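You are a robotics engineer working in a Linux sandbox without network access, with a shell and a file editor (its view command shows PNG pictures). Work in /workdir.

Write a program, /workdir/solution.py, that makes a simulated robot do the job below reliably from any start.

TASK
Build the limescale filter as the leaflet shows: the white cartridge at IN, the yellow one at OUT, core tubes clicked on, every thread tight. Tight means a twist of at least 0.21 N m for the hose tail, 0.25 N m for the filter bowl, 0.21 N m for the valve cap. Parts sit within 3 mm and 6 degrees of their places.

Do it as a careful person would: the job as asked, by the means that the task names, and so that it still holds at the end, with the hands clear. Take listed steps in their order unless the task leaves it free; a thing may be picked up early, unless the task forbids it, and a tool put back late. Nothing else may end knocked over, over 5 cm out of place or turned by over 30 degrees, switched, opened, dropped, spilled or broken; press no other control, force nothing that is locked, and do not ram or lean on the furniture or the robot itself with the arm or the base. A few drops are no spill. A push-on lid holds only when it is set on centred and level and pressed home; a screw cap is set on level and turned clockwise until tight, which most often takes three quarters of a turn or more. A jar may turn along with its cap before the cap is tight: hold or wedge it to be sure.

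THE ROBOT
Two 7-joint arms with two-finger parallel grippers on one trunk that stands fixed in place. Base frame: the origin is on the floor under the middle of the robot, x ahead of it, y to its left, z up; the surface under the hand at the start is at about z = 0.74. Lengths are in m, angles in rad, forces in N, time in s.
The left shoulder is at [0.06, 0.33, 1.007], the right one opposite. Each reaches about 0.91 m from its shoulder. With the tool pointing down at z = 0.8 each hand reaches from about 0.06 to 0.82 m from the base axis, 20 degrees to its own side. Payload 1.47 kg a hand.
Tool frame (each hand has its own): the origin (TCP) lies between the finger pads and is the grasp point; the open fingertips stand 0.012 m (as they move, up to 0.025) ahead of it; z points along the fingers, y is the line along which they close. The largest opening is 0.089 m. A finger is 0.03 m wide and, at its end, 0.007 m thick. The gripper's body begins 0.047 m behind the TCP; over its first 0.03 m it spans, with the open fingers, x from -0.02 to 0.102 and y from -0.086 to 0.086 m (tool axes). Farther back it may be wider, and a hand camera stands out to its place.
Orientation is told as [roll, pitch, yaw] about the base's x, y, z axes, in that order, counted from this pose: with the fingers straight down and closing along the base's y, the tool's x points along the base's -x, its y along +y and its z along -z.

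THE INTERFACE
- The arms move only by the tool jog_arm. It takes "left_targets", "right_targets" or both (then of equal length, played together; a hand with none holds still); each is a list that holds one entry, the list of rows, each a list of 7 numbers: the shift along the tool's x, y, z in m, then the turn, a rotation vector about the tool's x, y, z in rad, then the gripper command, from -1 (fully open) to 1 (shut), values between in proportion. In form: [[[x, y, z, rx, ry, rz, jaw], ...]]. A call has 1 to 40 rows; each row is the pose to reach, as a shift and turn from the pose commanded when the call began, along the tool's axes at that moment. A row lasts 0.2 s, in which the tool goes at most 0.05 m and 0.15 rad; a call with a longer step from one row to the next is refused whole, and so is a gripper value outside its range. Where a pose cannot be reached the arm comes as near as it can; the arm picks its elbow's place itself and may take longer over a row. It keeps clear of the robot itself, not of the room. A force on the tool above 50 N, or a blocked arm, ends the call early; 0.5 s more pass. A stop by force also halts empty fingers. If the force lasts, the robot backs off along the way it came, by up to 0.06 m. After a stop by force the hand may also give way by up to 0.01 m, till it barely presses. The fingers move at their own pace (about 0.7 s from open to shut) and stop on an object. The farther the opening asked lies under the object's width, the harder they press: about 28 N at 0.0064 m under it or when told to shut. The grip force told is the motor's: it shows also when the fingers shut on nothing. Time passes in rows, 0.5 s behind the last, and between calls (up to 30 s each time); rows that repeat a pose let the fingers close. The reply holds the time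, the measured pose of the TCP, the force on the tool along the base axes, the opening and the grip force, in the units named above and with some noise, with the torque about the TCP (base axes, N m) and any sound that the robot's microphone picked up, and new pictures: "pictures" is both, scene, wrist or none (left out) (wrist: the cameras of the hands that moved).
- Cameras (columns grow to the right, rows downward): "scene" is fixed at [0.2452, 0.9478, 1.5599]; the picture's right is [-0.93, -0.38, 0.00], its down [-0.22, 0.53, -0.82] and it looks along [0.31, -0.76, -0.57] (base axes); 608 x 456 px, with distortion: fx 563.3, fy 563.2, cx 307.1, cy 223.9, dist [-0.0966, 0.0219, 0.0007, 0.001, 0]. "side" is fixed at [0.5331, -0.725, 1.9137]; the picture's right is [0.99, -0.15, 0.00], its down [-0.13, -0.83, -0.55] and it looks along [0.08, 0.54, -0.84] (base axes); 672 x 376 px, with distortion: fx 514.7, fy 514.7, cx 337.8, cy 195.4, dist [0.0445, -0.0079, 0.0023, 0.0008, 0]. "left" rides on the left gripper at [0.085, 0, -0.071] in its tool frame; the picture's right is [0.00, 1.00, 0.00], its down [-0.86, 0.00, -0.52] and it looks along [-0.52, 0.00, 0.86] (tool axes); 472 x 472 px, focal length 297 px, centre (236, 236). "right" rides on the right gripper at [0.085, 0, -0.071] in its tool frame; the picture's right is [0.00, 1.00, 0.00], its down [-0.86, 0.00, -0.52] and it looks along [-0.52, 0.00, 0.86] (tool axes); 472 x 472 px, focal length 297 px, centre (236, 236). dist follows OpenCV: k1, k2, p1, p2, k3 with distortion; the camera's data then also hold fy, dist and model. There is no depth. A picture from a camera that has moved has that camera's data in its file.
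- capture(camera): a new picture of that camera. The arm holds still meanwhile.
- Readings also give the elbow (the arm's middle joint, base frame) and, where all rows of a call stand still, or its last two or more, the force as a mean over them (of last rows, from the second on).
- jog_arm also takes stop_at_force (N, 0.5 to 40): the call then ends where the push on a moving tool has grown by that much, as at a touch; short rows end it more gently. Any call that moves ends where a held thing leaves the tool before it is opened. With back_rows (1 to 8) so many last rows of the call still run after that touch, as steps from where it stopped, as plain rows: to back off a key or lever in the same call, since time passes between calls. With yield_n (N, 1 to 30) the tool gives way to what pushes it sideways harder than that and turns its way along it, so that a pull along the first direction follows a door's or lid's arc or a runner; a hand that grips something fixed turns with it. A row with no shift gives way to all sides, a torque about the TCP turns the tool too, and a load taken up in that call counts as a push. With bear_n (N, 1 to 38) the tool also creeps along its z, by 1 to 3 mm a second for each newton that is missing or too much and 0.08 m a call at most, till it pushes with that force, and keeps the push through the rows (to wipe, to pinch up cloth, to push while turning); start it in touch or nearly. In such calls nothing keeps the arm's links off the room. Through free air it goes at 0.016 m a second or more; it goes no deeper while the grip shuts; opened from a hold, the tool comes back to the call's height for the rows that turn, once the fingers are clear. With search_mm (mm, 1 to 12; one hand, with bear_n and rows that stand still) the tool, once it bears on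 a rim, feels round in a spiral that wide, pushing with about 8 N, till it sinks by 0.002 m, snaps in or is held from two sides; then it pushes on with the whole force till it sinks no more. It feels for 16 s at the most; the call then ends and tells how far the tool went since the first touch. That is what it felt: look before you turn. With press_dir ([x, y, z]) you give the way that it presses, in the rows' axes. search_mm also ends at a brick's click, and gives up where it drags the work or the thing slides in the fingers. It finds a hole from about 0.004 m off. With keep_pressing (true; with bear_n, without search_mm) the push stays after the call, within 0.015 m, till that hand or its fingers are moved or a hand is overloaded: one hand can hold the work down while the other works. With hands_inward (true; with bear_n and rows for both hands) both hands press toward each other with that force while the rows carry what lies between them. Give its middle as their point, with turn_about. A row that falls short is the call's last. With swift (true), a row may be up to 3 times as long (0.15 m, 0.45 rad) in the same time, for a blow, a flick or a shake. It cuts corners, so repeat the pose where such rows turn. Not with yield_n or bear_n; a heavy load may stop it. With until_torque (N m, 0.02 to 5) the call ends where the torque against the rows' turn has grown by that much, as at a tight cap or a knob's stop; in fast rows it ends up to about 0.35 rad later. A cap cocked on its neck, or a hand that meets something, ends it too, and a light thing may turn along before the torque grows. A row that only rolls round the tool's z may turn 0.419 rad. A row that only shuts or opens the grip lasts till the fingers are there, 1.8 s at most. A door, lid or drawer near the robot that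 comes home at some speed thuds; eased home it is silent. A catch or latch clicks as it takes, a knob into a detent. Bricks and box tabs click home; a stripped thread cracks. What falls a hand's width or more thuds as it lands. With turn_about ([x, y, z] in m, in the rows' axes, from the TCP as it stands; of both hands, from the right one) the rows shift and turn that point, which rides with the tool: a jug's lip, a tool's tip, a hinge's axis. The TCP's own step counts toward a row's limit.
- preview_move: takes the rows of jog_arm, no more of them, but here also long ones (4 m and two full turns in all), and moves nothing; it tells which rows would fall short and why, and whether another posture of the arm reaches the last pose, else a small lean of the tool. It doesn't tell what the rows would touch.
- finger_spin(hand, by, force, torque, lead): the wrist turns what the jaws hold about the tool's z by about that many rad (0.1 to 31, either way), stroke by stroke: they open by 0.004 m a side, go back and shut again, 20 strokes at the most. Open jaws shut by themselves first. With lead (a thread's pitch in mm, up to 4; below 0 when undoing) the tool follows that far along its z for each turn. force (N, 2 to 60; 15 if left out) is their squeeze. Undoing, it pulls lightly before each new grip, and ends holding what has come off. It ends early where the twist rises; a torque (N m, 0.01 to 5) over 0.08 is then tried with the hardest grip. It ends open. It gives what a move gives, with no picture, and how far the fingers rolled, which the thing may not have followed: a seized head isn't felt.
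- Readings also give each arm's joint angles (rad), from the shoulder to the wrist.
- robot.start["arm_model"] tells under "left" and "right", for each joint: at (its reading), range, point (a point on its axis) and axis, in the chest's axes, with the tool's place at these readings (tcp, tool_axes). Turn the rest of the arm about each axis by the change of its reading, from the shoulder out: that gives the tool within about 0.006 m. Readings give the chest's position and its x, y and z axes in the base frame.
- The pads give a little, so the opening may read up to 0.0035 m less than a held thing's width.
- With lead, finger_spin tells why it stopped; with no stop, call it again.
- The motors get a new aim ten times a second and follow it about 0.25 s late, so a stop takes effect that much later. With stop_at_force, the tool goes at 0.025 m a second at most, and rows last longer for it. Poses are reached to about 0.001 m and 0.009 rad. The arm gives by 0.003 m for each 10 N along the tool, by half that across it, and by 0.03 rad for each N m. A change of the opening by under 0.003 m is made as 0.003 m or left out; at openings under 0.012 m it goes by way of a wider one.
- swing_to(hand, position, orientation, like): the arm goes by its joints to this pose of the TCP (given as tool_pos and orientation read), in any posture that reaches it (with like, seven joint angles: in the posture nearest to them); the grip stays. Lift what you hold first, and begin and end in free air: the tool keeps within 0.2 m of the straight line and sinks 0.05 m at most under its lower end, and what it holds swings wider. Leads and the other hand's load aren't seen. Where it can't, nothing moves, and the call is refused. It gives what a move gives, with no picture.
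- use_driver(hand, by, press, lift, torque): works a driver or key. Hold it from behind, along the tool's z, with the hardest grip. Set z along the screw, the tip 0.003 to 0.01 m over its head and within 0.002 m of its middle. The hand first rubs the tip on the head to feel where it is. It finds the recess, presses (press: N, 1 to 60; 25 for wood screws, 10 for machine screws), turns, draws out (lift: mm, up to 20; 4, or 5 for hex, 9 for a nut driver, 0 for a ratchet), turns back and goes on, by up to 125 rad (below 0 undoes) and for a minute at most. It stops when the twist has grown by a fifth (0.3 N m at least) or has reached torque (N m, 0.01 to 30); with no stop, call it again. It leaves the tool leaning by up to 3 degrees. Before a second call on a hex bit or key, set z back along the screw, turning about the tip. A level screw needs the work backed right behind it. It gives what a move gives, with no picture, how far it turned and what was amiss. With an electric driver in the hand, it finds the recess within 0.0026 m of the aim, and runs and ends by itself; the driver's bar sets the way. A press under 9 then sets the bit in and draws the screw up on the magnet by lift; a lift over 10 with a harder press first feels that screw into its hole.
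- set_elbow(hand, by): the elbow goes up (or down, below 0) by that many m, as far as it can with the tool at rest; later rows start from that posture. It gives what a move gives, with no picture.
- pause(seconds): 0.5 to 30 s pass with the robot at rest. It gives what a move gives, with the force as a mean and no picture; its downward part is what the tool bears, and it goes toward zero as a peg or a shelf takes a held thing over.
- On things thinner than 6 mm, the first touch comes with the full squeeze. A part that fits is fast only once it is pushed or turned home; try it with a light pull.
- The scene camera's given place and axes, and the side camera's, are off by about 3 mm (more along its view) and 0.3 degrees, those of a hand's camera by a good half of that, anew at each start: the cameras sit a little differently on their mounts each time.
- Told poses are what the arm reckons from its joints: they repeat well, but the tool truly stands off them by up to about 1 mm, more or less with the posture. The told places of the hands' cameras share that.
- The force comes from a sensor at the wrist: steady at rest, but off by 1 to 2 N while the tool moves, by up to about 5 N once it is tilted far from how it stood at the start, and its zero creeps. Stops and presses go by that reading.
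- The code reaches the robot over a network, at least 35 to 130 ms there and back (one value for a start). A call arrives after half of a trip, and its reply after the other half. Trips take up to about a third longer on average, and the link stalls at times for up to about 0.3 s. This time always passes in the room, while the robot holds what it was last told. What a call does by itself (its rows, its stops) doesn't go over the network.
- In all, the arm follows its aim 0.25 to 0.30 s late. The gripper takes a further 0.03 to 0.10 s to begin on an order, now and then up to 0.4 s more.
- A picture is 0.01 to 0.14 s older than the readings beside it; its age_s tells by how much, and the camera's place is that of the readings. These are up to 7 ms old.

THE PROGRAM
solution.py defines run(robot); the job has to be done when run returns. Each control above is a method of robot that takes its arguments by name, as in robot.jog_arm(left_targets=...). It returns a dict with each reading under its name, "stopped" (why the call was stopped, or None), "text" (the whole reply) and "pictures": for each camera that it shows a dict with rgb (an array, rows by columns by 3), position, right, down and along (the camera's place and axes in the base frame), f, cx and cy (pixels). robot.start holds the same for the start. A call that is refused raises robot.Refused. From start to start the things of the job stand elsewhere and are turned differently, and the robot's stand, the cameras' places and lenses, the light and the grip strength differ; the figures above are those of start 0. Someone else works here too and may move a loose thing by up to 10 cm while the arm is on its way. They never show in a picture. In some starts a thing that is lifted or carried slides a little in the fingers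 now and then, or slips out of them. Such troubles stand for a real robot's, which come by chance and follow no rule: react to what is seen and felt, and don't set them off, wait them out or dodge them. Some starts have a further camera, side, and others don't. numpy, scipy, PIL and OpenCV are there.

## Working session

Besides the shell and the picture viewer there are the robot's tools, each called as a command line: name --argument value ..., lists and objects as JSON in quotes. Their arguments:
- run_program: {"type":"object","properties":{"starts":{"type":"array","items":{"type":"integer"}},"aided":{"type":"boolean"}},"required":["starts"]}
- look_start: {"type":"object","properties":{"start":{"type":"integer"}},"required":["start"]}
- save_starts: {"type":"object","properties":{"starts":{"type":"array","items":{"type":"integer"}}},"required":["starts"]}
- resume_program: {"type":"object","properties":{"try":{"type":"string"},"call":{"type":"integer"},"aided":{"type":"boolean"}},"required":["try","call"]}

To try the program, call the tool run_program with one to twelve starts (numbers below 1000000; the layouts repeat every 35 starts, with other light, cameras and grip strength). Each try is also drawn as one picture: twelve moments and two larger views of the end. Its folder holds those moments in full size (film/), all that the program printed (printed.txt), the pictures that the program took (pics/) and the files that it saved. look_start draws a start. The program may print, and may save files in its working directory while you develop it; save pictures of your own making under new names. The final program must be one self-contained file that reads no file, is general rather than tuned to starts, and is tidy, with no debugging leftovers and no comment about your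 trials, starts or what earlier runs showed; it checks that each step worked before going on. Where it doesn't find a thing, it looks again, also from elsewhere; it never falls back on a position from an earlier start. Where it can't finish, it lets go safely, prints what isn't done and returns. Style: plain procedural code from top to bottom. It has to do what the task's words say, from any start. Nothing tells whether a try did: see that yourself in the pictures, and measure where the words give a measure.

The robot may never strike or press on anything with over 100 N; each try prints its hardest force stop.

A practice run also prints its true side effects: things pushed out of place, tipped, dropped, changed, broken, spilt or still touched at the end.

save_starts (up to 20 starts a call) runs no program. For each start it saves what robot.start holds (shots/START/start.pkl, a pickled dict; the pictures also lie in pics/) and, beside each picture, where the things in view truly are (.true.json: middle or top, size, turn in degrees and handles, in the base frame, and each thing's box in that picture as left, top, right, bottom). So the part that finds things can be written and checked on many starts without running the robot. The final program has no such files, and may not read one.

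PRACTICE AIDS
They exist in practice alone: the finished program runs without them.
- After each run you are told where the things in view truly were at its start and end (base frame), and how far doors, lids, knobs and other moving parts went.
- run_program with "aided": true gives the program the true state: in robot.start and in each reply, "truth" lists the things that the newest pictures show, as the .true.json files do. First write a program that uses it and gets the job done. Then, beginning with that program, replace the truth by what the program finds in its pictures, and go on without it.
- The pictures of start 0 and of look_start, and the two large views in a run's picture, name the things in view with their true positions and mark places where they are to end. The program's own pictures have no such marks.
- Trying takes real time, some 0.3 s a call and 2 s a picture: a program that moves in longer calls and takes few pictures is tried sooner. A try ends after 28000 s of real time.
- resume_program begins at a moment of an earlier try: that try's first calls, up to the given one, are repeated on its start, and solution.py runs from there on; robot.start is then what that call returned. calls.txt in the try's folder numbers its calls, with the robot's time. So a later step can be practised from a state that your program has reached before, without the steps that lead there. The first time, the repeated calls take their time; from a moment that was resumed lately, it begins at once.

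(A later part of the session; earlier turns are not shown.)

```bash
cd /workdir; sed -n 1,330p src/b_see.py
```

```text
# ---------------------------------------------------------------- pictures


def aim(view, error):
    """Sets the camera's place and axes from the told ones and the error of its mount."""
    eye, axes = view.told
    view.eye, view.axes = eye + axes @ error[:3], axes @ turn(error[3:])


def project(view, points):
    local = (points - view.eye) @ view.axes
    return view.centre + view.focal * local[..., :2] / np.maximum(local[..., 2:], 0.005)


def fill(image, pixels, value):
    """Paints the convex hull of these pixel positions."""
    corners = np.round(np.clip(pixels, -3000, 3000) * 8).astype(np.int32)
    cv2.fillConvexPoly(image, cv2.convexHull(corners), value, cv2.LINE_8, 3)


def covered(view, solids, margin):
    """The pixels that these solids cover, and those within the margin."""
    image = np.zeros(view.image.shape[:2], np.uint8)
    for solid in solids:
        if ((solid - view.eye) @ view.axes[:, 2]).max() > 0.01:
            fill(image, project(view, solid), 1)
    return cv2.dilate(image, np.ones((2 * margin + 1,) * 2, np.uint8)) > 0


def colours(rgb, hand, clear, height):
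    """For each colour of the job, how much each pixel has it, from 0 to 1, in a picture taken from this height."""
    image = cv2.GaussianBlur(rgb.astype(np.float32) / 255, (0, 0), 0.8)
    red, green, blue = cv2.split(image)
    table = (green > 1.03 * red) & (green > 1.1 * blue) & (green < 1.5 * blue) & (green > 0.25)
    if table.sum() > 15000:
        seen = np.median(image[table][::20], axis=0)
        now.balance[hand] = (np.array([0.78, 1.0, 0.81]) * seen[1] / seen).astype(np.float32)
    image = image * (1 + (now.balance[hand] - 1) * ramp(green, 1.0, 0.6)[..., None]) + 0.02  # highlights stay white
    hue, saturation, value = cv2.split(cv2.cvtColor(image, cv2.COLOR_RGB2HSV))
    hue = (hue + 40) % 360 - 40

    def hued(low, high, soft):
        return ramp(hue, low - soft, low + soft) * ramp(hue, high + soft, high - soft)

    leafy = hued(85, 165, 10) * ramp(saturation, 0.08, 0.15)
    plain = ramp(saturation, 0.36, 0.24) * (1 - leafy)
    # Brightness counts against that of the mat nearby; the table is about twice as bright.
    least = image.min(axis=2)
    level, ground = (least / (1 + 0.8 * leafy))[4::8, 4::8], (clear & (saturation < 0.35))[4::8, 4::8]
    level = np.where(ground, level, np.percentile(level[ground], 40) if ground.any() else 0.3)
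    level = cv2.blur(ndimage.percentile_filter(level, 35, 15).astype(np.float32), (5, 5))
    gain = least / cv2.resize(np.clip(level, 0.17, 0.42), least.shape[::-1])
    lit = value * (cv2.blur(leafy, (121, 121)) + 0.1) / (cv2.blur(leafy * value, (121, 121)) + 0.05)
    warm = hued(16, 66, 5) * ramp(saturation, 0.22, 0.42) * ramp(value, 0.08, 0.14)
    nearby = (int(7.5 / max(height - MAT - 0.03, 0.1)),) * 2
    glint = ramp(value, 0.89, 0.95) * (1 - leafy) * ramp(cv2.blur(warm, nearby), 0.04, 0.12)
    tint = {
        'red': hued(-22, 14, 4) * ramp(saturation, 0.3, 0.5) * ramp(value, 0.08, 0.14),
        'warm': np.maximum(warm, 0.8 * glint),
        'green': leafy * np.maximum(ramp(saturation, 0.27, 0.36) * ramp(lit, 0.7, 0.9), ramp(lit, 1.15, 1.3)),
        'blue': hued(200, 245, 6) * ramp(saturation, 0.38, 0.52),
        'glass': np.maximum(hued(170, 240, 10) * ramp(saturation, 0.07, 0.14), 0.6 * plain * ramp(gain, 1.5, 2)),
        'white': plain * ramp(gain, 1.15, 1.7),
        'grey': plain * np.maximum(ramp(gain, 1.1, 1.4), ramp(cv2.blur(leafy, (31, 31)), 0.2, 0.4)),
        'mat': plain * ramp(gain, 1.6, 1.3),
        'table': leafy,
        'any': np.ones_like(gain),
    }
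    return {name: np.asarray(share, np.float32) for name, share in tint.items()}


def make_view(hand, picture, position, rotation, gap):
    """A hand camera's picture with its geometry, its colours and the pixels that the fingers leave clear."""
    left, _, right = np.linalg.svd(np.column_stack([picture['right'], picture['down'], picture['along']]))
    view = SimpleNamespace(hand=hand, told=(np.array(picture['position']), left @ right), focal=picture['f'],
                           centre=np.array([picture['cx'], picture['cy']]) - 0.5, tool=(position, rotation),
                           image=cv2.GaussianBlur(picture['rgb'].astype(np.float32), (0, 0), 0.6))
    aim(view, now.mount_error[hand])
    view.clear = ~covered(view, [position + solid @ rotation.T for solid in finger_solids(gap)], 3)
    view.clear[-22:] = False
    view.tint = colours(picture['rgb'], hand, view.clear, view.eye[2])
    view.free = view.clear.astype(np.float32)
    return view


def hide(views, solids):
    """Leaves out of the views what these solids cover."""
    for view in views:
        view.free = (view.clear & ~covered(view, solids, 2)).astype(np.float32)


def from_above(views, colour, height):
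    """The share of the views that show the colour at each cell of the grid at this height."""
    total, count = np.zeros(GRID, np.float32), np.zeros(GRID, np.float32)
    for view in views:
        lens = np.array([[view.focal, 0, view.centre[0]], [0, view.focal, view.centre[1]], [0, 0, 1]])
        plane = np.column_stack([[0, CELL, 0], [CELL, 0, 0], np.append(CORNER, height) - view.eye])
        for target, image in (total, view.tint[colour] * view.free), (count, view.free):
            target += cv2.warpPerspective(image, lens @ view.axes.T @ plane, GRID[::-1],
                                          flags=cv2.INTER_LINEAR | cv2.WARP_INVERSE_MAP)
    return total / np.maximum(count, 0.5)


def cells_of(points):
    """Row and column of the grid under each point."""
    cells = np.round((np.asarray(points)[..., :2] - CORNER) / CELL).astype(int)
    return np.clip(cells[..., 0], 0, GRID[0] - 1), np.clip(cells[..., 1], 0, GRID[1] - 1)


def fill_grid(grid, points, value):
    fill(grid, ((points[:, :2] - CORNER) / CELL)[:, ::-1], value)


def disc(radius):
    size = int(round(radius / CELL))
    return cv2.getStructuringElement(cv2.MORPH_ELLIPSE, (2 * size + 1,) * 2)


def climb(score, start, steps, halvings):
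    """Pattern search for the values with the best score."""
    best, steps = np.array(start, float), np.array(steps, float)
    top = score(best)
    for _ in range(halvings):
        for _ in range(6):
            before = top
            for index, sign in product(np.flatnonzero(steps), (1, -1)):
                trial = best.copy()
                trial[index] += sign * steps[index]
                value = score(trial)
                if value > top:
                    best, top = trial, value
            if top < before + 0.003:
                break
        steps = steps / 2
    return best, top


# ---------------------------------------------------------------- fitting outlines to edges


def nearest_edges(view, pixels, normals, reach):
    """Along each normal, the offset in pixels of the likeliest edge, and how clear it is."""
    offsets = np.arange(-reach - 1, reach + 1.01, 0.5)
    spots = (pixels[:, None] + offsets[:, None] * normals[:, None]).astype(np.float32)
    profile = cv2.remap(view.image, spots[..., 0], spots[..., 1], cv2.INTER_CUBIC, borderMode=cv2.BORDER_REPLICATE)
    slope, offsets = np.linalg.norm(profile[:, 2:] - profile[:, :-2], axis=2), offsets[2:-2]
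    before, here, after = slope[:, :-2], slope[:, 1:-1], slope[:, 2:]
    merit = ((here >= before) & (here >= after)) * np.minimum(here, 60) * np.exp(-0.85 * (offsets / reach) ** 2)
    best = np.arange(len(pixels)), merit.argmax(axis=1)
    shift = 0.5 * (before - after)[best] / np.minimum((before - 2 * here + after)[best], -1e-6)
    return offsets[best[1]] + 0.5 * np.clip(shift, -1, 1), ramp(here[best], 3, 23) * (merit[best] > 0)


def is_free(view, pixels):
    rows, columns = view.free.shape
    column, row = np.round(np.clip(pixels, 0, [columns - 1, rows - 1])).astype(int).T
    return (view.free[row, column] > 0) & (pixels > 3).all(axis=1) & (pixels < [columns - 4, rows - 4]).all(axis=1)


def fit_edges(views, outline, spread, reaches):
    """The changes, each about as likely as its spread, that lay an outline on the pictures' edges.

    outline(changes, view) gives pixels, pixels a little further along the outline, and their weights.
    Also returns the share of the outline in view that has an edge on it.
    """
    changes, spread = np.zeros(len(spread)), np.array(spread, float)
    for reach in reaches:
        gaps, slopes, weights, expected = [], [], [], 1e-6
        for view in views:
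            pixels, further, weight = outline(changes, view)
            weight = weight * is_free(view, pixels)
            used = weight > 0
            if not used.any():
                continue
            normals = unit(further - pixels)[used, ::-1] * [1, -1]
            gap, clearness = nearest_edges(view, pixels[used], normals, reach)
            moves = [(outline(changes + step, view)[0] - pixels)[used] for step in np.diag(spread * 1e-3)]
            slopes.append((np.array(moves) * normals).sum(axis=2).T / 1e-3)
            gaps.append(gap)
            weights.append(weight[used] * clearness)
            expected += weight.sum()
        if not gaps:
            return changes, 0.0
        gaps, slopes, weights = np.concatenate(gaps), np.vstack(slopes), np.concatenate(weights)
        step = np.zeros(len(spread))
        for _ in range(6):
            trust = weights / (1 + ((slopes @ step - gaps) / (0.25 * reach + 0.1)) ** 2)
            step = np.linalg.solve((slopes.T * trust) @ slopes + np.eye(len(spread)),
                                   (slopes.T * trust) @ gaps - changes / spread)
        changes = changes + step * spread
    return changes, float(weights[np.abs(slopes @ step - gaps) < 0.8].sum() / expected)


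@cache
def circle(centre, radius, count=32):
    """Points of a level circle and its direction at each."""
    around = np.column_stack([spokes(count), np.zeros(count)])
    return np.array(centre) + radius * around, around[:, [1, 0, 2]] * [-1, 1, 0]


def line(start, end, count):
    start, end = np.array(start), np.array(end)
    return start + np.linspace(0.08, 0.92, count)[:, None] * (end - start), np.tile(unit(end - start), (count, 1))


def part_outline(part, view):
    """The part's rims and sides in the picture, with no weight where the part itself hides them."""
    foot, shape = foot_of(part), SHAPE[part.kind]
    height = (view.eye - foot) @ part.axis
    toward = view.eye - foot - height * part.axis
    distance = np.linalg.norm(toward) + 1e-9
    frame = np.array([toward / distance, np.cross(part.axis, toward / distance), part.axis])
    pieces = []
    for radius, low, high, colour in shape:
        chamfer, rounding = min(0.0005, (high - low) / 8), 0.0015 * (colour == 'glass')
        x = min(radius / distance, 1) * radius
        y = np.sqrt(radius ** 2 - x ** 2)
        pieces += [circle((0, 0, low + chamfer), radius), circle((0, 0, high - chamfer), radius - rounding)]
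        pieces += [line([x, side * y, low], [x, side * y, high], int((high - low) / 0.002) + 1) for side in (1, -1)]
    pieces += [circle((0, 0, z), bore) for z, bore in zip((0, LENGTH[part.kind]), BORES.get(part.kind, ())) if bore]
    points, along = (np.vstack(column) for column in zip(*pieces))
    rays, seen = np.array([distance, 0, height]) - points, np.ones(len(points))
    for radius, low, high, _ in shape:
        a, b = (rays[:, :2] ** 2).sum(axis=1) + 1e-12, (points[:, :2] * rays[:, :2]).sum(axis=1)
        square = b * b - a * ((points[:, :2] ** 2).sum(axis=1) - (radius - 2e-4) ** 2)
        root = np.sqrt(np.maximum(square, 0))
        ends = (np.array([[low + 6e-4], [high - 6e-4]]) - points[:, 2]) / (rays[:, 2] + 1e-12)
        enter = np.maximum(np.maximum((-b - root) / a, ends.min(axis=0)), 0)
        seen[(square > 0) & (enter < np.minimum((root - b) / a, ends.max(axis=0)))] = 0
    points = foot + points @ frame
    return project(view, points), project(view, points + 1e-4 * along @ frame), seen


def fit_part(part, views, shift_spread, tilt_spread, reaches=(4, 3, 2, 1.5), frame=np.eye(3)):
    """The part, shifted and turned along the frame's axes onto the pictures' edges, and the share that fits."""
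    def moved(changes):
        return new_part(part.kind, part.middle + frame @ changes[:3], turn(frame @ changes[3:]) @ part.axis)

    changes, share = fit_edges(views, lambda changes, view: part_outline(moved(changes), view),
                               [*shift_spread, *tilt_spread], reaches)
    return moved(changes), share


# ---------------------------------------------------------------- finding the head


def head_edges():
    """The head's rims and top edges in its own frame: points and directions."""
    pieces = []
    for name, (x, y, outer, inner, top) in SOCKET.items():
        pieces += [circle((x, y, top), outer), circle((x, y, top), inner)]
        if 'neck' in name:
            pieces.append(circle((x, y, 0.791), 0.00316, 12))
    x0, x1, y0, y1 = BLOCK_SIDES
    corners = [[x0, y0], [x1, y0], [x1, y1], [x0, y1], [x0, y0]]
    for start, end, count in zip(corners, corners[1:], (30, 10, 30, 10)):
        pieces.append(line([*start, BLOCK - 0.0024], [*end, BLOCK - 0.0024], count))
    return [np.vstack(column) for column in zip(*pieces)]


HEAD_POINTS, HEAD_ALONG = head_edges()


def head_outline(head, view, socket=None):
    """The head's edges in the picture; with a socket, those near it count the most."""
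    distance = np.linalg.norm(HEAD_POINTS[:, :2] - SOCKET[socket][:2], axis=1) if socket else np.zeros(len(HEAD_POINTS))
    return (project(view, on_head(HEAD_POINTS, head)), project(view, on_head(HEAD_POINTS + 1e-4 * HEAD_ALONG, head)),
            1 / (1 + (distance / 0.04) ** 2))


def fit_head(head, views, spread, reaches, socket=None):
    """The head laid on the pictures' edges, and the share of its outline that fits."""
    changes, share = fit_edges(views, lambda changes, view: head_outline(head + changes, view, socket),
                               [spread, spread, 6 * spread], reaches)
    return head + changes, share


def finger_outline(view):
    """The ends and the far edges of the wide open fingers' pads in the picture."""
    (point, axes), tip, far = view.tool, tip_length(WIDEST) - 0.0003, -0.0148
    pieces = [line([far, pad, tip], end, 10) for pad in (WIDEST / 2, -WIDEST / 2)
              for end in ([0.012, pad, tip], [far, pad, tip - 0.025])]
    points, along = (np.vstack(column) @ axes.T for column in zip(*pieces))
    return project(view, point + points), project(view, point + points + 1e-4 * along), np.full(len(points), 0.3)


def fit_mount(head, views):
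    """Learns from the head and the open fingers how one hand's camera sits on its mount; returns the head."""
    def outline(changes, view):
        aim(view, changes[4:])
        if view.free.all():
            return finger_outline(view)
        view.eye = view.eye + changes[3] * UP  # the hand's told height is a little off, too
        return head_outline(head + changes[:3], view)

    unmasked = [SimpleNamespace(**{**vars(view), 'free': np.ones_like(view.free)}) for view in views]
    changes, _ = fit_edges(views + unmasked, outline, [0.003, 0.003, 0.02, 0.001] + [0.002] * 3 + [0.003] * 3,
                           (8, 6, 5, 4, 3, 3, 2, 2, 1.5))
    now.sag = changes[3]  #D
    for view in views:
        now.mount_error[view.hand] = changes[4:]
        aim(view, changes[4:])
    return fit_head(head + changes[:3], views, 0.001, (2,))


def search_head(views):
    """The blue block with brass ports; the valve port, off its middle line, tells IN from OUT."""
    hide(views, [])
    blue, brass = from_above(views, 'blue', BLOCK), from_above(views, 'warm', 0.790)
    brass = cv2.blur(brass, (9, 9))
    x0, x1, y0, y1 = BLOCK_SIDES
    inside = box(np.linspace(x0 + 0.004, x1 - 0.004, 24), np.linspace(y0 + 0.004, y1 - 0.004, 8), [0])
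    outside = np.vstack([box(np.linspace(x0, x1, 24), [y0 - 0.02, y1 + 0.02], [0]),
                         box([x0 - 0.015, x1 + 0.015], np.linspace(y0, y1, 8), [0])])
    ports = [[x, y, 0] for name, (x, y, *_) in SOCKET.items() if 'port' in name]

    def score(head):
        return (blue[cells_of(on_head(inside, head))].mean() - blue[cells_of(on_head(outside, head))].mean()
                + brass[cells_of(on_head(ports, head))].mean())

    mass = cv2.GaussianBlur(blue, (0, 0), 0.05 / CELL)
    middle = CORNER + CELL * np.array(np.unravel_index(mass.argmax(), GRID))
    found = [climb(score, [*middle, yaw], [0.016, 0.016, 0.16], 5) for yaw in np.arange(12) * np.pi / 6]
    head, value = max(found, key=lambda result: result[1])
    return head if value > 0.6 else None


# ---------------------------------------------------------------- finding the parts
```

```bash
cd /workdir; sed -n 330,600p src/b_see.py; cat dev/devtools.py; cat dev/ed.py; cat dev/off.py; cat dev/lg.sh dev/build.sh
```

```text
def to_patch(view, middle, points):
    """Where points show in a patch of the picture around the middle, in mm at the middle's distance."""
    return (project(view, points) - project(view, middle)) * ((middle - view.eye) @ view.axes[:, 2]) / view.focal * 1000


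def patch(view, middle, half, image):
    """The part of an image that lies within so many mm around the middle."""
    scale = view.focal / max((middle - view.eye) @ view.axes[:, 2], 0.01) / 1000
    corner = project(view, middle) - scale * half
    return cv2.warpAffine(image, np.array([[scale, 0, corner[0]], [0, scale, corner[1]]]), (2 * half + 1,) * 2,
                          flags=cv2.INTER_LINEAR | cv2.WARP_INVERSE_MAP)


def patch_size(kind):
    return int(1150 * np.hypot(RADIUS[kind], LENGTH[kind] / 2)) + 6


def stencils(part, view):
    """In a patch around the part: the pixels of each of its cylinders, and a band around them all."""
    shape, half, foot = SHAPE[part.kind], patch_size(part.kind), foot_of(part)
    label, height = np.zeros((2 * half + 1,) * 2, np.uint8), (view.eye - foot) @ part.axis
    pixels = to_patch(view, part.middle, rims(part)) + half
    for index in sorted(range(len(shape)), key=lambda i: -abs(shape[i][1] + shape[i][2] - 2 * height)):
        fill(label, pixels[index], index + 1)
    bore = BORES.get(part.kind, (0, 0))[int(height > 0)]
    if bore and not 0 < height < LENGTH[part.kind]:
        hole = foot + part.axis * LENGTH[part.kind] * (height > 0) + bore * SPOKES @ across(part.axis)
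        fill(label, to_patch(view, part.middle, hole) + half, 0 if part.kind == 'gasket' else 9)
    band = (cv2.dilate(label, np.ones((9, 9), np.uint8)) > 0) & (label == 0)
    return [(label == index + 1).astype(np.float32) for index in range(len(shape))], band.astype(np.float32)


def likeness(part, views):
    """How well the part's colours fill its outline and stop there (1 at best), and in how many views."""
    half, total, count = patch_size(part.kind), 0.0, 0.0
    for view in views:
        insides, band = stencils(part, view)
        free, value, weights = patch(view, part.middle, half, view.free), 0.0, 1e-6
        for inside, (_, _, _, colour) in zip(insides, SHAPE[part.kind]):
            tint = patch(view, part.middle, half, view.tint[colour]) * free
            area = np.vdot(inside, free)
            weight = area ** 0.5 * (0.5 if colour == 'grey' else 1)
            value += weight * (np.vdot(inside, tint) / (area + 1) - np.vdot(band, tint) / (np.vdot(band, free) + 1))
            weights += weight
        share = (np.vdot(sum(insides), free) / (sum(insides).sum() + 1)) ** 2
        total, count = total + share * value / weights, count + share
    return float(total / (count + 0.05)), float(count)


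def views_of(part, views, count):
    """The nearest views that show the part."""
    nearest = sorted(views, key=lambda view: np.linalg.norm(view.eye - part.middle))
    return [view for view in nearest if is_free(view, project(view, rims(part)[0])).mean() > 0.6][:count]


def scan(poses, views, span):
    """Each pose shifted by up to span mm on the level to where it explains the most; the best come first."""
    kind, middle = poses[0].kind, poses[0].middle
    shifts = box(*[np.arange(-span, span + 1, 1 + span // 15) / 1000] * 2, [0])
    half, play = patch_size(kind), int(1.3 * span) + 16
    colours_of_kind = [solid[3] for solid in SHAPE[kind]]
    scores = np.zeros((len(poses), len(shifts)))
    for view in views:
        evidence = {colour: patch(view, middle, half + play, (view.tint[colour] - 0.4) * view.free)
                    for colour in colours_of_kind}
        for score, part in zip(scores, poses):
            insides, band = stencils(part, view)
            band *= 600 * RADIUS[kind] * LENGTH[kind] * 1000 / (band.sum() + 1) / len(insides)
            match = sum(cv2.matchTemplate(evidence[colour], inside - band, cv2.TM_CCORR)
                        * (0.4 if colour == 'grey' else 1) for inside, colour in zip(insides, colours_of_kind))
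            spots = (to_patch(view, middle, part.middle + shifts) + play).astype(np.float32)
            score += cv2.remap(match, spots[None], None, cv2.INTER_LINEAR, borderMode=cv2.BORDER_REPLICATE)[0]
    order = np.argsort(-scores.max(axis=1))
    return [new_part(kind, poses[i].middle + shifts[scores[i].argmax()], poses[i].axis) for i in order]


def resting(kind, place, axis, raised=0):
    """A part that rests at this place in this attitude, so far above the floor."""
    part = new_part(kind, [place[0], place[1], 0], axis)
    points = rims(part).reshape(-1, 3)
    part.middle[2] = (now.floor[cells_of(points)] - points[:, 2]).max() + raised
    return part


def attitudes(kind):
    """The directions in which a part's axis may come to rest."""
    if kind in ('gasket', 'ring'):
        return [UP]
    ends = 1 if kind in EITHER_WAY_UP else 2
    tilts = [np.pi / 2] + [1.92] * (kind == 'tail')
    return [UP, -UP][:ends] + [direction(yaw, tilt) for yaw in np.arange(8 * ends) * np.pi / 8 for tilt in tilts]


def colour_match(kind, views, height):
    """For each cell, how well the views agree on the kind's first colour at this height, over about its width."""
    radius, _, _, colour = SHAPE[kind][0]
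    outer = disc(radius + 0.008).astype(np.float32)
    distance = CELL * np.hypot(*(np.indices(outer.shape) - len(outer) // 2))
    inner = ((distance <= radius) & (distance >= (kind == 'gasket') * 0.022)).astype(np.float32)
    kernel = inner / inner.sum() - 1.2 * (outer - inner) / (outer - inner).sum()
    return cv2.filter2D(from_above(views, colour, height) ** 1.5, -1, kernel) * now.area


def peaks(match, count):
    cells = np.argwhere((match == cv2.dilate(match, disc(0.022))) & (match > 0.04))
    return sorted(map(tuple, cells), key=lambda cell: -match[cell])[:count]


def resting_seeds(kind, views, count):
    """Places where such a part may stand or lie on the floor."""
    radius, low, high, _ = SHAPE[kind][0]
    base = (TABLE + MAT) / 2
    heights = [0.014] if kind == 'gasket' else [0.8 * low + 0.2 * high, high]
    standing = np.mean([colour_match(kind, views, base + height) for height in heights], axis=0)
    match = np.maximum(standing, colour_match(kind, views, base + min(radius, high)))
    return [CORNER + CELL * np.array(cell) for cell in peaks(match, count)]


def fallen_seeds(kind, views, count):
    """Points at any height where such a part may have come to rest."""
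    heights = np.arange(MAT, 0.83, 0.008)
    matches = np.array([colour_match(kind, views, height) for height in heights])
    return [np.append(CORNER + CELL * np.array(cell), heights[matches[:, cell[0], cell[1]].argmax()])
            for cell in peaks(matches.max(axis=0), count)]


def open_at_top(part, views):
    """Whether the pictures show the dark opening of a cap or tube at the end that is taken for its top."""
    bore, around, evidence = BORES[part.kind][0], SPOKES @ across(part.axis), 0.0
    for view, end in product(views, (-1, 1)):
        centre = part.middle + end * part.axis * LENGTH[part.kind] / 2
        facing = end * unit(view.eye - centre) @ part.axis
        pixels = project(view, centre + np.array([0.6 * bore * around, (bore + RADIUS[part.kind]) / 2 * around]))
        if facing > 0.3 and is_free(view, pixels[1]).all():
            inside, wall = cv2.remap(view.image, pixels.astype(np.float32), None, cv2.INTER_LINEAR).mean(axis=2)
            evidence += end * facing * (np.clip(1 - np.median(inside / (wall + 1)), 0, 0.5) - 0.2)
            now.ends = getattr(now, 'ends', []) + [(end, round(facing, 2), round(1 - np.median(inside / (wall + 1)), 2))]  #D
    return evidence > 0.03


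def sharpen(part, views, free=False):
    """The part fitted to the edges, and its merit by colour and edges together; a free part is not on the floor."""
    uneven = free or np.ptp(now.floor[cells_of(part.middle + 1.3 * (rims(part) - part.middle))]) > 0.001
    tilt = 0.1 if free or 0.7 < tilt_of(part.axis) < 2.5 or (uneven and part.kind == 'ring') else 0.002
    part, share = fit_part(part, views, [0.002, 0.002, 0.001 if uneven else 0.0002], [tilt] * 3)
    if part.kind in ('cap', 'tube') and open_at_top(part, views):
        part, share = fit_part(new_part(part.kind, part.middle, -part.axis), views, [0.001, 0.001, 0.0001], [0.002] * 3)
    return part, likeness(part, views)[0] + 0.5 * share - 0.1 * (part.axis[2] < -0.7)


def resting_pose(kind, place, views, span):
    """The likeliest pose of such a part on the floor within span mm of the place, and its merit."""
    views, guesses = views_of(resting(kind, place, UP), views, 5), [((resting(kind, place, UP), 0.0), 0)]
    for raised in (0, STICKS) if kind == 'gasket' else (0,):
        poses = scan([resting(kind, place, axis, raised) for axis in attitudes(kind)], views, span)[:4]
        if max(likeness(part, views)[0] for part in poses) > 0.15:
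            poses = scan([resting(kind, part.middle, part.axis, raised) for part in poses], views, 6)[:3]
            guesses += [(sharpen(part, views), bonus) for part, bonus in zip(poses, (0.08, 0.03, 0))]
    return max(guesses, key=lambda guess: guess[0][1] + guess[1])[0]


def fallen_pose(kind, point, views):
    """The likeliest pose of such a part near the point in any attitude, and its merit, a little less for that."""
    _, low, high, _ = SHAPE[kind][0]
    views, guesses = views_of(new_part(kind, point), views, 4), [(new_part(kind, point), 0.0)]
    axes = [direction(2 * np.pi * step / count, ring * np.pi / 6)
            for ring, count in enumerate([1, 6, 12, 16, 12, 6, 1][:4 if kind in EITHER_WAY_UP else 7])
            for step in range(count)]

    def moved(part, changes):
        return new_part(kind, part.middle + changes[:3], part.axis + changes[3:] @ across(part.axis))

    poses = [new_part(kind, point + (LENGTH[kind] - low - high) / 2 * axis, axis) for axis in axes]
    for part in scan(poses, views, 28)[:4]:
        if likeness(part, views)[0] > 0.1:
            changes, _ = climb(lambda changes: likeness(moved(part, changes), views)[0], np.zeros(5),
                               [0.005] * 3 + [0.2] * 2, 3)
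            seen, merit = sharpen(moved(part, changes), views, free=True)
            guesses.append((seen, merit - 0.1 - 30 * max(TABLE - 0.002 - rims(seen)[..., 2].min(), 0)))
    return max(guesses, key=lambda guess: guess[1])


def overlap(one, other):
    """Whether two parts would take up the same room."""
    steps = np.linspace(-1, 1, 7)[:, None]
    spines = [part.middle + steps * max(LENGTH[part.kind] / 2 - RADIUS[part.kind], 0) * part.axis
              for part in (one, other)]
    distance = np.linalg.norm(spines[0][:, None] - spines[1], axis=2).min()
    return distance < max(RADIUS[one.kind], RADIUS[other.kind]) + 0.003


def solids_of(parts):
    return [solid for part in parts for solid in rims(part)]


def look_alikes(kind):
    """The pieces of the head that have colours like this kind's: its ports and the plate's rim, or all of it."""
    solids, (x0, x1, y0, y1) = head_solids(now.head), PLATE_SIDES
    strips = [box([x0, x1], [y0, BLOCK_SIDES[2]], [MAT]), box([x0, x1], [BLOCK_SIDES[3], y1], [MAT]),
              box([x0, BLOCK_SIDES[0]], [y0, y1], [MAT]), box([BLOCK_SIDES[1], x1], [y0, y1], [MAT])]
    return {'warm': solids[2:5], 'white': [on_head(strip, now.head) for strip in strips],
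            'glass': solids}.get(SHAPE[kind][0][3], [])


def doubt(part):
    """What speaks against a part here: that the place looked like it from the first, or else that it has toppled."""
    if now.first_views:
        return max(likeness(part, views_of(part, now.first_views, 4))[0] - 0.1, 0)
    return 0.25 * (LENGTH[part.kind] > 0.06 and part.kind != 'bowl' and tilt_of(part.axis) > 0.7)


def gap_under(part, heights):
    """How far the part would float over what could bear it."""
    ends = rims(part).reshape(-1, 2, len(SPOKES), 3)
    points = np.concatenate([ends, ends.mean(axis=1, keepdims=True)], axis=1)
    return (points[..., 2] - heights[cells_of(points)]).min()


def candidates(kind, views, known, count, fallen):
    """Poses and merits of so many things that may be parts of this kind, on the floor or fallen anywhere."""
    hide(views, head_solids(now.head) + solids_of(known))
    guesses = [resting_pose(kind, place, views, 28) for place in resting_seeds(kind, views, count)]
    if fallen:
        hide(views, look_alikes(kind) + solids_of(known))
        guesses += [fallen_pose(kind, point, views) for point in fallen_seeds(kind, views, count)]
    heights = cv2.dilate(height_map() - now.clutter.astype(np.float32), disc(0.008))
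    return [(part, merit - doubt(part) - ramp(gap_under(part, heights), 0.01, 0.03))
            for part, merit in guesses if merit > 0.5]


def search_parts(kinds, views, known, least, fallen):
    """Finds parts of the listed kinds, other than the known ones; the clear ones then make way for the rest."""
    missing, found = list(kinds), []
    for enough, count in (0.95, 2), (0.75, 4), (0.55, 8):
        guesses = [guess for kind in sorted(set(missing)) if enough >= least for guess in
                   candidates(kind, views, known + found, count * missing.count(kind), fallen and count > 2)]
        for part, merit in sorted(guesses, key=lambda guess: -guess[1]):
            if merit > enough and part.kind in missing and not any(overlap(part, other) for other in known + found):
                missing.remove(part.kind)
                found.append(part)
                part.sure = merit > 0.8 and len(views_of(part, views, 2)) == 2
                part.merit = merit  #D
        now.candidates = getattr(now, 'candidates', []) + guesses  #D
    return found


def map_ground(views, solids):
    """Maps the bare table, the floor's height, where parts may be, and how high other things may rise."""
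    hide(views, solids)
    table, mat = from_above(views, 'table', TABLE), from_above(views, 'mat', MAT)
    now.bare = cv2.morphologyEx((table > 0.4).astype(np.uint8), cv2.MORPH_OPEN, disc(0.006))
    top, board = np.zeros(GRID, np.uint8), np.zeros(GRID, np.uint8)
    fill(top, cv2.findNonZero(now.bare)[:, 0], 1)
    labels, _ = ndimage.label(cv2.morphologyEx(top * (mat > 0.5), cv2.MORPH_OPEN, disc(0.004)))
    dark = labels == np.bincount(labels[labels > 0]).argmax()
    fill(board, cv2.boxPoints(cv2.minAreaRect(cv2.findNonZero(dark.astype(np.uint8)))), 1)
    board = cv2.dilate(board, disc(0.004))
    now.floor = np.where(board, MAT, TABLE)
    now.bare[board > 0] = 0
    ground = board | now.bare
    now.inland = CELL * ndimage.distance_transform_edt(top)
    seen = from_above(views, 'any', TABLE) > 0.5
    unseen = ~seen & (now.inland > 0.03).any(axis=0)
    now.area = cv2.erode(top | unseen, disc(0.012)) * cv2.morphologyEx(ground | unseen, cv2.MORPH_CLOSE, disc(0.07))
    other = top * (1 - ground) * seen
    other = cv2.dilate(cv2.morphologyEx(other, cv2.MORPH_OPEN, disc(0.024)), disc(0.016)) * other
    now.clutter = 2.5 * CELL * ndimage.distance_transform_edt(1 - ground) * other



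# ================================================================ dev only
import os, pickle, json, time, traceback
from PIL import Image
DEV = SimpleNamespace(calls=0, troubles=0, n=0, truth=[], t0=time.time())
def mm(v): return np.round(np.asarray(v, float) * 1000, 1)
def log(*a):
    with open('log.txt', 'a') as f: print(f'[{DEV.calls} {now.reply["clock"]:.0f}s r{time.time() - DEV.t0:.0f}]', *a, file=f)
def extra(r):
    return ' | '.join(l for l in r['text'].split('\n') if not l.startswith(('clock', 'left_', 'right_', 'chest', 'truth', 'left joints allow', 'right joints allow')))[:260]
def describe(p):
    t = np.degrees(tilt_of(p.axis))
    return f"{p.kind[:3]}({p.middle[0]*1000:.1f},{p.middle[1]*1000:.1f},{p.middle[2]*1000:.1f}" + (f" t{t:.0f} y{np.degrees(np.arctan2(p.axis[1], p.axis[0])):.0f}" if t > 2 else '') + (f" m{p.merit:.2f}" if hasattr(p, 'merit') else '') + ')'
def overlay(view, parts, head=None):
    os.makedirs('ov', exist_ok=True); z = 2
    im = cv2.resize((255 * (np.clip(view.image, 0, 255) / 255) ** 0.8).astype(np.uint8), None, fx=z, fy=z, interpolation=cv2.INTER_CUBIC)
    sets = [part_outline(p, view) for p in parts] + ([head_outline(head, view)] if head is not None else [])
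    for (q, _, w), col in zip(sets[::-1], [(255, 0, 255), (0, 255, 255), (255, 255, 0)]):
        for a in q[(w > 0) & is_free(view, q)]: cv2.circle(im, tuple(((a + 0.25) * z * 16).round().astype(int)), 14, col, -1, cv2.LINE_AA, 4)
    DEV.n += 1; Image.fromarray(im[::-1, ::-1]).save(f'ov/{DEV.calls:04d}_{DEV.n % 10}.jpg', quality=88)
def state():
    s = {k: v for k, v in vars(now).items() if k not in ('robot', 'candidates', 'ends', 'first_views')}
    s['reply'] = {k: v for k, v in now.reply.items() if k != 'pictures'}
    return s
def dump():
    os.makedirs('st', exist_ok=True); import gzip
    pickle.dump(state(), gzip.open(f'st/{DEV.calls:04d}.pkl', 'wb', 1))
class Stop(BaseException): pass
def count_trouble():
    DEV.troubles += 1
    if DEV.troubles >= OPT.get('troubles', 99): raise Stop()
class Counted:
    def __init__(s, robot): s.r = robot; s.Refused = robot.Refused; s.start = robot.start
    def __getattr__(s, name):
        def call(**kw):
            if name == 'capture':
                os.makedirs('lk', exist_ok=True)
                pickle.dump({k: v for k, v in state().items() if k not in ('floor', 'clutter', 'bare', 'area', 'inland')}, open(f'lk/{DEV.calls + 1:04d}.pkl', 'wb'))
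            DEV.calls += 1
            try: r = getattr(s.r, name)(**kw)
            except s.Refused as e:
                DEV.calls -= 1; log('REFUSED', name, e); raise
            tr = r.get('truth') or []
            DEV.truth += [t for t in (tr.get('things', []) if isinstance(tr, dict) else tr) if isinstance(t, dict)]
            if name == 'preview_move':
                if 'fall short' in r['text']: log('   preview', r['text'][:200])
            elif 'heard' in r.get('text', '') or (r.get('stopped') and 'as much as was asked' not in r['stopped'] and name == 'jog_arm'): log('   NOTE', extra(r))
            if r.get('clock', 0) > OPT.get('until', 1e9) or time.time() - DEV.t0 > OPT.get('real', 1e9): raise Stop()
            return r
        return call
OPT = json.load(open('/workdir/dev/options.json'))
def opt(name, default=None):
    return OPT.get('by', {}).get(os.getcwd().split('start')[-1], {}).get(name, OPT.get(name, default))
def begin_dev():
    now.robot = Counted(now.robot); start = os.getcwd().split('start')[-1]
    if now.reply['clock'] > 0:
        import gzip
        s = pickle.load(gzip.open(opt('state'))); DEV.calls = int(opt('state').split('/')[-1][:4]); s.pop('reply'); vars(now).update(s); DEV.resumed = 1
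    if 'steps' in OPT: DEV.last = OPT['steps']
_run, _fit, _screw = run, fit, screw_on
def screw_on(hand, kind, socket):
    if kind not in opt('nothreads', []): _screw(hand, kind, socket)
def fit(kind, socket):
    if len(now.done) >= opt('steps', 99): raise Stop()
    if kind not in opt('only', [kind]): return
    return _fit(kind, socket)
_stand, _set_on = stand_bowls_up, set_on
NAMES = {'strainer': 'mesh strainer', 'gasket': 'bowl gasket', 'white cartridge': 'string cartridge', 'yellow cartridge': 'crystal cartridge', 'ring': 'centring ring', 'valve': 'bypass valve', 'tail': 'hose tail', 'tube': 'core tube', 'bowl': 'filter bowl', 'cap': 'valve cap'}
def drop_test():
    start = int(os.getcwd().split('start')[-1]); rng = np.random.default_rng(start); kinds = list(SHAPE); done = 0
    for i in range(10):
        if done >= opt('drops'): break
        kind = opt('kinds', kinds)[(start * 3 + i) % len(opt('kinds', kinds))]
        parts = [p for p in now.loose if p.kind == kind and not hasattr(p, 'skip') and (upright(p) or kind in ('tail', 'cap'))]
        if not parts: continue
        part = parts[rng.integers(len(parts))]; sockets = [s for k, s in STEPS if k == kind]; socket = sockets[rng.integers(len(sockets))]
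        users = hands_for(kind, socket, now.head) or [nearest_hand(spot_of(socket, now.head))]
        try:
            hand = upright(part) and take(part, users, True) or take(part, users, False)
            if not hand: continue
            held = now.held[hand]; spot = spot_of(socket, now.head); axes = pose(hand)[1]
            axes = wound(hand, spot, winding(hand, pose(hand)[0], yaw_and_lean(axes)[0]))[1]
            goal = descent(straight_hold(kind), socket, axes)[0]; path = way(hand, pose(hand), goal)
            far = np.array([np.linalg.norm((p - goal[0])[:2]) for p, _ in path]); limit = rng.uniform(0.005, 0.10) if rng.random() < opt('near', 0.7) else rng.uniform(0.05, far[0])
            cut = int(np.argmax(far < limit)); path = path[:min(cut + 2, len(path))]
            if len(path) > 22: follow({hand: path[:-10]}); path = path[-10:]
            rows = rows_for(hand, path)
            rows.append(list(rows[-1]))
            for row in rows[-1 - int(rng.random() < 0.3):]: row[6] = max(-1.0, 1 - 2 * (grip_width(kind) + 0.012) / WIDEST)
            now.held[hand] = None; now.opening[hand] = grip_width(kind) + 0.012; jog({hand: rows}); stay(hand, 3); done += 1
            now.lost_at = pose(hand)[0]; log('DROP', kind, 'from', mm(pose(hand)[0]), 'socket', socket, 'off', round(limit * 1000)); clear_hands(False); DEV.truth = []; dump()
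            others = [p for p in now.loose]; find_missing()
            seen = [t for t in DEV.truth if t['name'] == NAMES[kind]]
            seen = [t for t in seen if not any(np.linalg.norm(np.array(t['centre']) - p.middle) < 0.012 for p in others if p.kind == kind)]
            got = [p for p in now.loose if p.kind == kind and not any(p is q for q in others)]
            t = seen[-1] if seen else None
            if t: c = np.array(t['centre']); local = (c - [*now.head[:2], 0]) @ turn(now.head[2] * UP)
            log('RESULT', kind, 'true', (mm(c), 'on head', mm(local), {k: v for k, v in t.items() if 'tilt' in k or 'turn' in k or 'yaw' in k or 'lean' in k}) if t else None, 'got', [describe(p) for p in got], 'err', mm(np.linalg.norm(got[0].middle - c)) if got and t else None)
            if not got:
                p = new_part(kind, c if t else [0.21, 0, 0.75]); p.skip = True; now.loose.append(p)
            elif opt('regrip') and np.abs(((got[0].middle - [*now.head[:2], 0]) @ turn(now.head[2] * UP))[:2] / [0.17, 0.085]).max() < 1:
                move_to_table(got[0], list(SIDE)); log('REGRIPPED', kind)
        except Trouble as trouble:
            log('TROUBLE', trouble)
            try: clear_hands(False); find_missing()
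            except Trouble as trouble: log('TROUBLE', trouble)
    raise Stop()
def stand_bowls_up():
    if 'bowl' in opt('only', ['bowl']): _stand()
    if opt('drops'): drop_test()
def set_on(hand, kind, socket):
    if kind == 'gasket' and opt('miss'):
        a = np.random.uniform(0, 6.3); d = opt('miss') * np.array([np.cos(a), np.sin(a), 0]); log('MISS', mm(d)); now.held[hand].middle += d
    _set_on(hand, kind, socket)
_survey = survey
def survey():
    if not now.head_known or not vars(DEV).pop('resumed', 0): _survey()
_stay = stay
def stay(hand, rows, **options):
    if opt('weak') and options.get('bear_n') == 20: options['bear_n'] = 3
    return _stay(hand, rows, **options)
def run(robot):
    try: _run(robot)
    except Stop: log('STOPPED by dev limit')
    except Exception: log(traceback.format_exc()); raise
    log('END real %.0f' % (time.time() - DEV.t0))
import os; os.chdir('/workdir')
A,B,C,D,E,F=['src/'+f for f in ('a_head.py','b_see.py','c_move.py','d_plan.py','e_look.py','f_job.py')]
def sub(f,a,b):
    s=open(f).read(); assert s.count(a)==1,(f,s.count(a),a); open(f,'w').write(s.replace(a,b))
def put(f,name,text):
    """replace the top-level function `name`"""
    import re
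    s=open(f).read(); m=re.search(r'^def '+name+r'\(.*?(?=\n\n\n|\Z)',s,re.S|re.M); assert m,name
    tail='\n' if m.end()==len(s) else ''
    open(f,'w').write(s[:m.start()]+text.strip('\n')+tail+s[m.end():])
import sys,time; sys.path.insert(0,'/workdir/dev')
from data import *; from vis0 import load; from PIL import Image
import glob as _g
SRC=''.join(l if not l.rstrip().endswith('#D') or 'now.candidates' in l or 'part.merit =' in l or 'now.ends' in l else '\n' for f in sorted(_g.glob('/workdir/src/*.py')) for l in open(f))
exec(compile(SRC,'sol','exec'))
CT=np.array([0.085,0,-0.071]); CA=np.array([[0,1,0],[-0.857,0,-0.515],[-0.515,0,0.857]]).T
def reset():
    now.mount_error={h:np.zeros(6) for h in SIDE}; now.balance={h:np.ones(3,np.float32) for h in SIDE}
def oview(f,gap=0.089):
    c=load(f); A=np.column_stack([c['right'],c['down'],c['along']]); R=A@CA.T
    v=make_view('left' if 'left' in f else 'right',c,c['position']-R@CT,R,gap); v.name=f; v.rgb=c['rgb']; return v
COL=dict(table=(0,70,0),mat=(50,50,50),grey=(130,130,130),white=(255,255,255),glass=(0,200,220),red=(255,0,0),warm=(255,170,0),green=(0,255,0),blue=(0,0,255))
def paint(v):
    o=np.zeros((472,472,3),np.float32)
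    for k,c in COL.items(): o=o*(1-v.tint[k][...,None])+v.tint[k][...,None]*np.array(c)
    o[v.free==0]=o[v.free==0]*0.5+np.array([100,0,100])
    return np.clip(o,0,255).astype(np.uint8)
def sheet(ims,cols,scale=1,out='/workdir/pics/m.png'):
    ims=list(ims)
    while len(ims)%cols: ims.append(ims[0]*0)
    M=np.vstack([np.hstack(ims[i:i+cols]) for i in range(0,len(ims),cols)]); Image.fromarray(M).resize((int(M.shape[1]*scale),int(M.shape[0]*scale)),Image.LANCZOS).save(out)
NM={'white':'white cartridge','yellow':'yellow cartridge'}
def crop(v,parts,size=150,tint=False,pad=1.5):
    p=parts[0]; uv=project(v,rims(p)).reshape(-1,2); m=(uv.min(0)+uv.max(0))/2; h=(uv.max(0)-uv.min(0)).max()/2*pad+4; z=size/2/h
    M=np.array([[-z,0,size/2+z*m[0]],[0,-z,size/2+z*m[1]]])
    im=cv2.warpAffine(paint(v) if tint else (255*(v.rgb/255.)**0.75).astype(np.uint8),M,(size,size),flags=cv2.INTER_CUBIC)
    for p,col in zip(parts,[(255,0,255),(0,255,255),(255,255,0)]):
        q,_,w=part_outline(p,v)
        for a in q[w>0]@M[:,:2].T+M[:,2]: cv2.circle(im,tuple((a*16).round().astype(int)),9,col,-1,cv2.LINE_AA,4)
    return im
def best_views(p,V,n):
    W=[v for v in V if likeness(p,[v])[1]>0.5]; W.sort(key=lambda v:np.linalg.norm(v.eye-p.middle)); return (W+V)[:n]
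def setup(s):
    d=[d for d in RUNS if startof(d)==s][0]; reset(); V=[oview(f) for f in wristpics(d)]; S=V[:10]
    head=search_head(S)
    for h in SIDE: now.head,_=fit_mount(head,[v for v in V if v.hand==h])
    now.candidates=[]; map_ground(S,[]); hide(V,head_solids(now.head))
    return V,S,[new_part(NM.get(t['kind'],t['kind']),t['mid'],t['axis']) for t in parts(s) if t['kind']!='head']
import pickle,gzip
def at(run,n):
    """state and view at capture n of a run"""
    d=_g.glob(f'/workdir/runs/{run}')[0]; st=sorted(f for f in _g.glob(d+'/st/*.pkl') if int(f[-8:-4])<n)
    if st: vars(now).update(pickle.load(gzip.open(st[-1])))
    vars(now).update(pickle.load(open(f'{d}/lk/{n:04d}.pkl','rb')))
    f=sorted((f for f in _g.glob(f'{d}/pics/*.png') if '/000_' not in f),key=lambda f:int(f.split('/')[-1].split('_')[0]))[caps(run).index(n)]; hand='left' if 'left' in f else 'right'; c=load(f)
    v=make_view(hand,c,*pose(hand),float(reading(hand,'finger_gap'))); v.rgb=c['rgb']; v.name=f; v.pose=pose(hand); return v
def mm(v): return np.round(np.asarray(v,float)*1000,1)
def caps(run): return sorted(int(f[-8:-4]) for f in _g.glob(f'/workdir/runs/{run}/lk/*.pkl'))
# dev/lg.sh NNN pattern [width]
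for d in /workdir/runs/$1_*; do echo "#### $d"; grep -E "$2" $d/log.txt | cut -c1-${3:-200}; done
# dev/build.sh [final]
cd /workdir
if [ "$1" = final ]; then cat src/*.py | grep -v '#D$' > solution.py
else cat src/*.py dev/devtools.py | sed "s|^OPT = json.load.*|OPT = json.loads('$(cat dev/options.json)')|" > solution.py; fi
python3 -c "import ast;ast.parse(open('/workdir/solution.py').read())" && wc -l solution.py
true
```

```bash
cd /workdir; ls runs | tail -14; grep -n "=====\|TROUBLE" runs/032_*299/log.txt | tail -20; awk '/===== fit bowl IN/{f=1} f' runs/032_*299/log.txt | head -40 | cut -c1-220
```

```text
031_start276
031_start279
032_start280
032_start286
032_start289
032_start294
032_start295
032_start296
032_start298
032_start299
032_start300
032_start305
032_start306
032_start309
168:[424 839s r1970] ===== fit tube OUT neck
173:[433 854s r1998] TROUBLE the part slipped out of the fingers
175:[443 866s r2018] ===== fit tube OUT neck
182:[455 897s r2066] TROUBLE the tube does not keep its place
186:[469 920s r2102] ===== fit tube OUT neck
227:[563 1073s r2354] TROUBLE the tube could not be stood up
230:[567 1082s r2364] ===== fit tube OUT neck
249:[601 1130s r2459] ===== fit white cartridge IN neck
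258:[619 1159s r2514] ===== fit yellow cartridge OUT neck
271:[641 1195s r2602] ===== fit ring IN neck
281:[659 1217s r2648] ===== fit ring OUT neck
297:[692 1269s r2739] ===== fit bowl IN neck
309:[714 1307s r2864] TROUBLE the left hand did not get where it was sent
311:[717 1313s r2913] TROUBLE the left hand did not get where it was sent
315:[723 1321s r2981] TROUBLE the left hand did not get where it was sent
319:[729 1330s r3054] TROUBLE the left hand did not get where it was sent
323:[735 1338s r3111] TROUBLE the left hand did not get where it was sent
327:[741 1348s r3188] TROUBLE the left hand did not get where it was sent
331:[747 1358s r3269] TROUBLE the left hand did not get where it was sent
335:[753 1368s r3338] TROUBLE the left hand did not get where it was sent
[692 1269s r2739] ===== fit bowl IN neck
[693 1269s r2740] grip bow(714.0,365.7,786.2 m1.03) left merit 3.00 [714.  365.8 814. ] [ 1.7 -0.  -0. ] [ 0.   0.  27.8] [-0. -0. -1.]
[695 1272s r2746]    again bow(714.0,365.7,786.2 m1.03) -> bow(714.3,366.7,786.1) 1.15
[699 1281s r2760]    closed 0.0515 [-0.   0.1 -0.4]
[703 1285s r2771]    slide [-0.4  1.1  0.6] [-0.004 -0.005 -1.   ] [1.26 0.93 0.87 0.67 0.56]
[703 1285s r2771]    head 0.85 [ 0.3 -3.4  0. ] [-0.  -0.1  0. ] yaw 4.7168
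[707 1289s r2779]    nudge [-0.  -3.7 -8.6] [-0.1 -0.3  0.5] [-0.2 -0.2  0.2] [-0.2 -0.2  0.2] [-0.  -0.2 -0.6]
[708 1290s r2783]    lower gate 0.857 [-0.  -0.2 -4.1] [ -0.3  -0.7 -52.5] True [ 0.6  0.6 -0.1] [-0.14  0.11  0.01]
[709 1292s r2788]    pushed  [ -0.3  -0.  -37.2] [0.6 1.  0. ]
[710 1292s r2841]    NOTE the left tool went since the first touch: [-0.0005, 0.0027, -0.0025] | stopped in row 2 (left hand): it sank and bears again, or is held from two sides; the commanded pose is now the measured on
[710 1303s r2841]    search the left tool went since the first touch: [-0.0005, 0.0027, -0.0025] | [ 0.1 -2.8  9.8] [1.4 1.4 1.5]
[713 1306s r2857]    head 0.77 [-1.1  0.5  0. ] [-0.  0.  0.] yaw 4.7210
[714 1307s r2864] TROUBLE the left hand did not get where it was sent
[716 1309s r2880] put [408.    4.  807.8] [ 0.39 -0.    0.  ]
[717 1313s r2913] TROUBLE the left hand did not get where it was sent
[720 1317s r2952]    swing left [ 0.01  0.02  0.75  2.02 -0.01  1.1  -1.98] [ 0.72  0.25  0.04  1.61 -0.01  1.28 -2.14] 
[721 1318s r2958]    swing right [-0.18  0.26 -0.2   1.61  0.06  1.28 -2.18] [-0.34  0.25 -0.01  1.61  0.    1.28 -2.14] 
[722 1318s r2961] put [408.    4.  807.8] [ 0.39 -0.    0.  ]
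[723 1321s r2981] TROUBLE the left hand did not get where it was sent
[726 1327s r3022]    swing left [ 0.68  0.03  0.08  2.    0.    1.12 -1.99] [ 0.68  0.26  0.09  1.6  -0.02  1.29 -2.12] 
[727 1328s r3028]    swing right [-0.34  0.25 -0.02  1.61  0.    1.28 -2.14] [-0.34  0.25 -0.02  1.61  0.    1.28 -2.14] 
[728 1328s r3034] put [408.    4.  807.8] [ 0.39 -0.    0.  ]
[729 1330s r3054] TROUBLE the left hand did not get where it was sent
[732 1335s r3088]    swing left [ 0.72  0.02  0.04  2.02 -0.01  1.1  -2.  ] [ 0.7   0.26  0.05  1.6  -0.02  1.29 -2.13] 
[733 1336s r3091]    swing right [-0.34  0.25 -0.02  1.61  0.    1.28 -2.14] [-0.34  0.26 -0.02  1.61  0.    1.28 -2.14] 
[734 1336s r3095] put [408.    4.  807.8] [ 0.39 -0.    0.  ]
[735 1338s r3111] TROUBLE the left hand did not get where it was sent
[738 1344s r3156]    swing left [ 0.67  0.02  0.09  2.01  0.    1.1  -2.  ] [ 0.67  0.26  0.1   1.6  -0.03  1.29 -2.12] 
[739 1345s r3161]    swing right [-0.34  0.26 -0.02  1.61  0.    1.28 -2.14] [-0.34  0.26 -0.02  1.61  0.    1.28 -2.14] 
[740 1345s r3168] put [408.    4.  807.8] [ 0.39 -0.    0.  ]
[741 1348s r3188] TROUBLE the left hand did not get where it was sent
[744 1355s r3239]    swing left [ 0.71  0.02  0.04  2.01  0.    1.1  -2.  ] [ 0.7   0.26  0.06  1.61 -0.02  1.29 -2.13] 
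[745 1355s r3244]    swing right [-0.34  0.26 -0.02  1.61  0.01  1.28 -2.15] [-0.34  0.25 -0.02  1.61  0.01  1.28 -2.15] 
[746 1355s r3250] put [408.    4.  807.8] [ 0.39 -0.    0.  ]
[747 1358s r3269] TROUBLE the left hand did not get where it was sent
[750 1364s r3309]    swing left [ 0.66  0.03  0.09  2.01  0.    1.11 -2.  ] [ 0.66  0.26  0.1   1.6  -0.03  1.29 -2.12] 
[751 1365s r3313]    swing right [-0.34  0.26 -0.02  1.61  0.01  1.28 -2.15] [-0.34  0.26 -0.02  1.61  0.01  1.28 -2.15] 
[752 1365s r3319] put [408.    4.  807.8] [ 0.39 -0.    0.  ]
[753 1368s r3338] TROUBLE the left hand did not get where it was sent
[755 1369s r3350] put [408.    4.  807.8] [ 0.39 -0.    0.  ]
```

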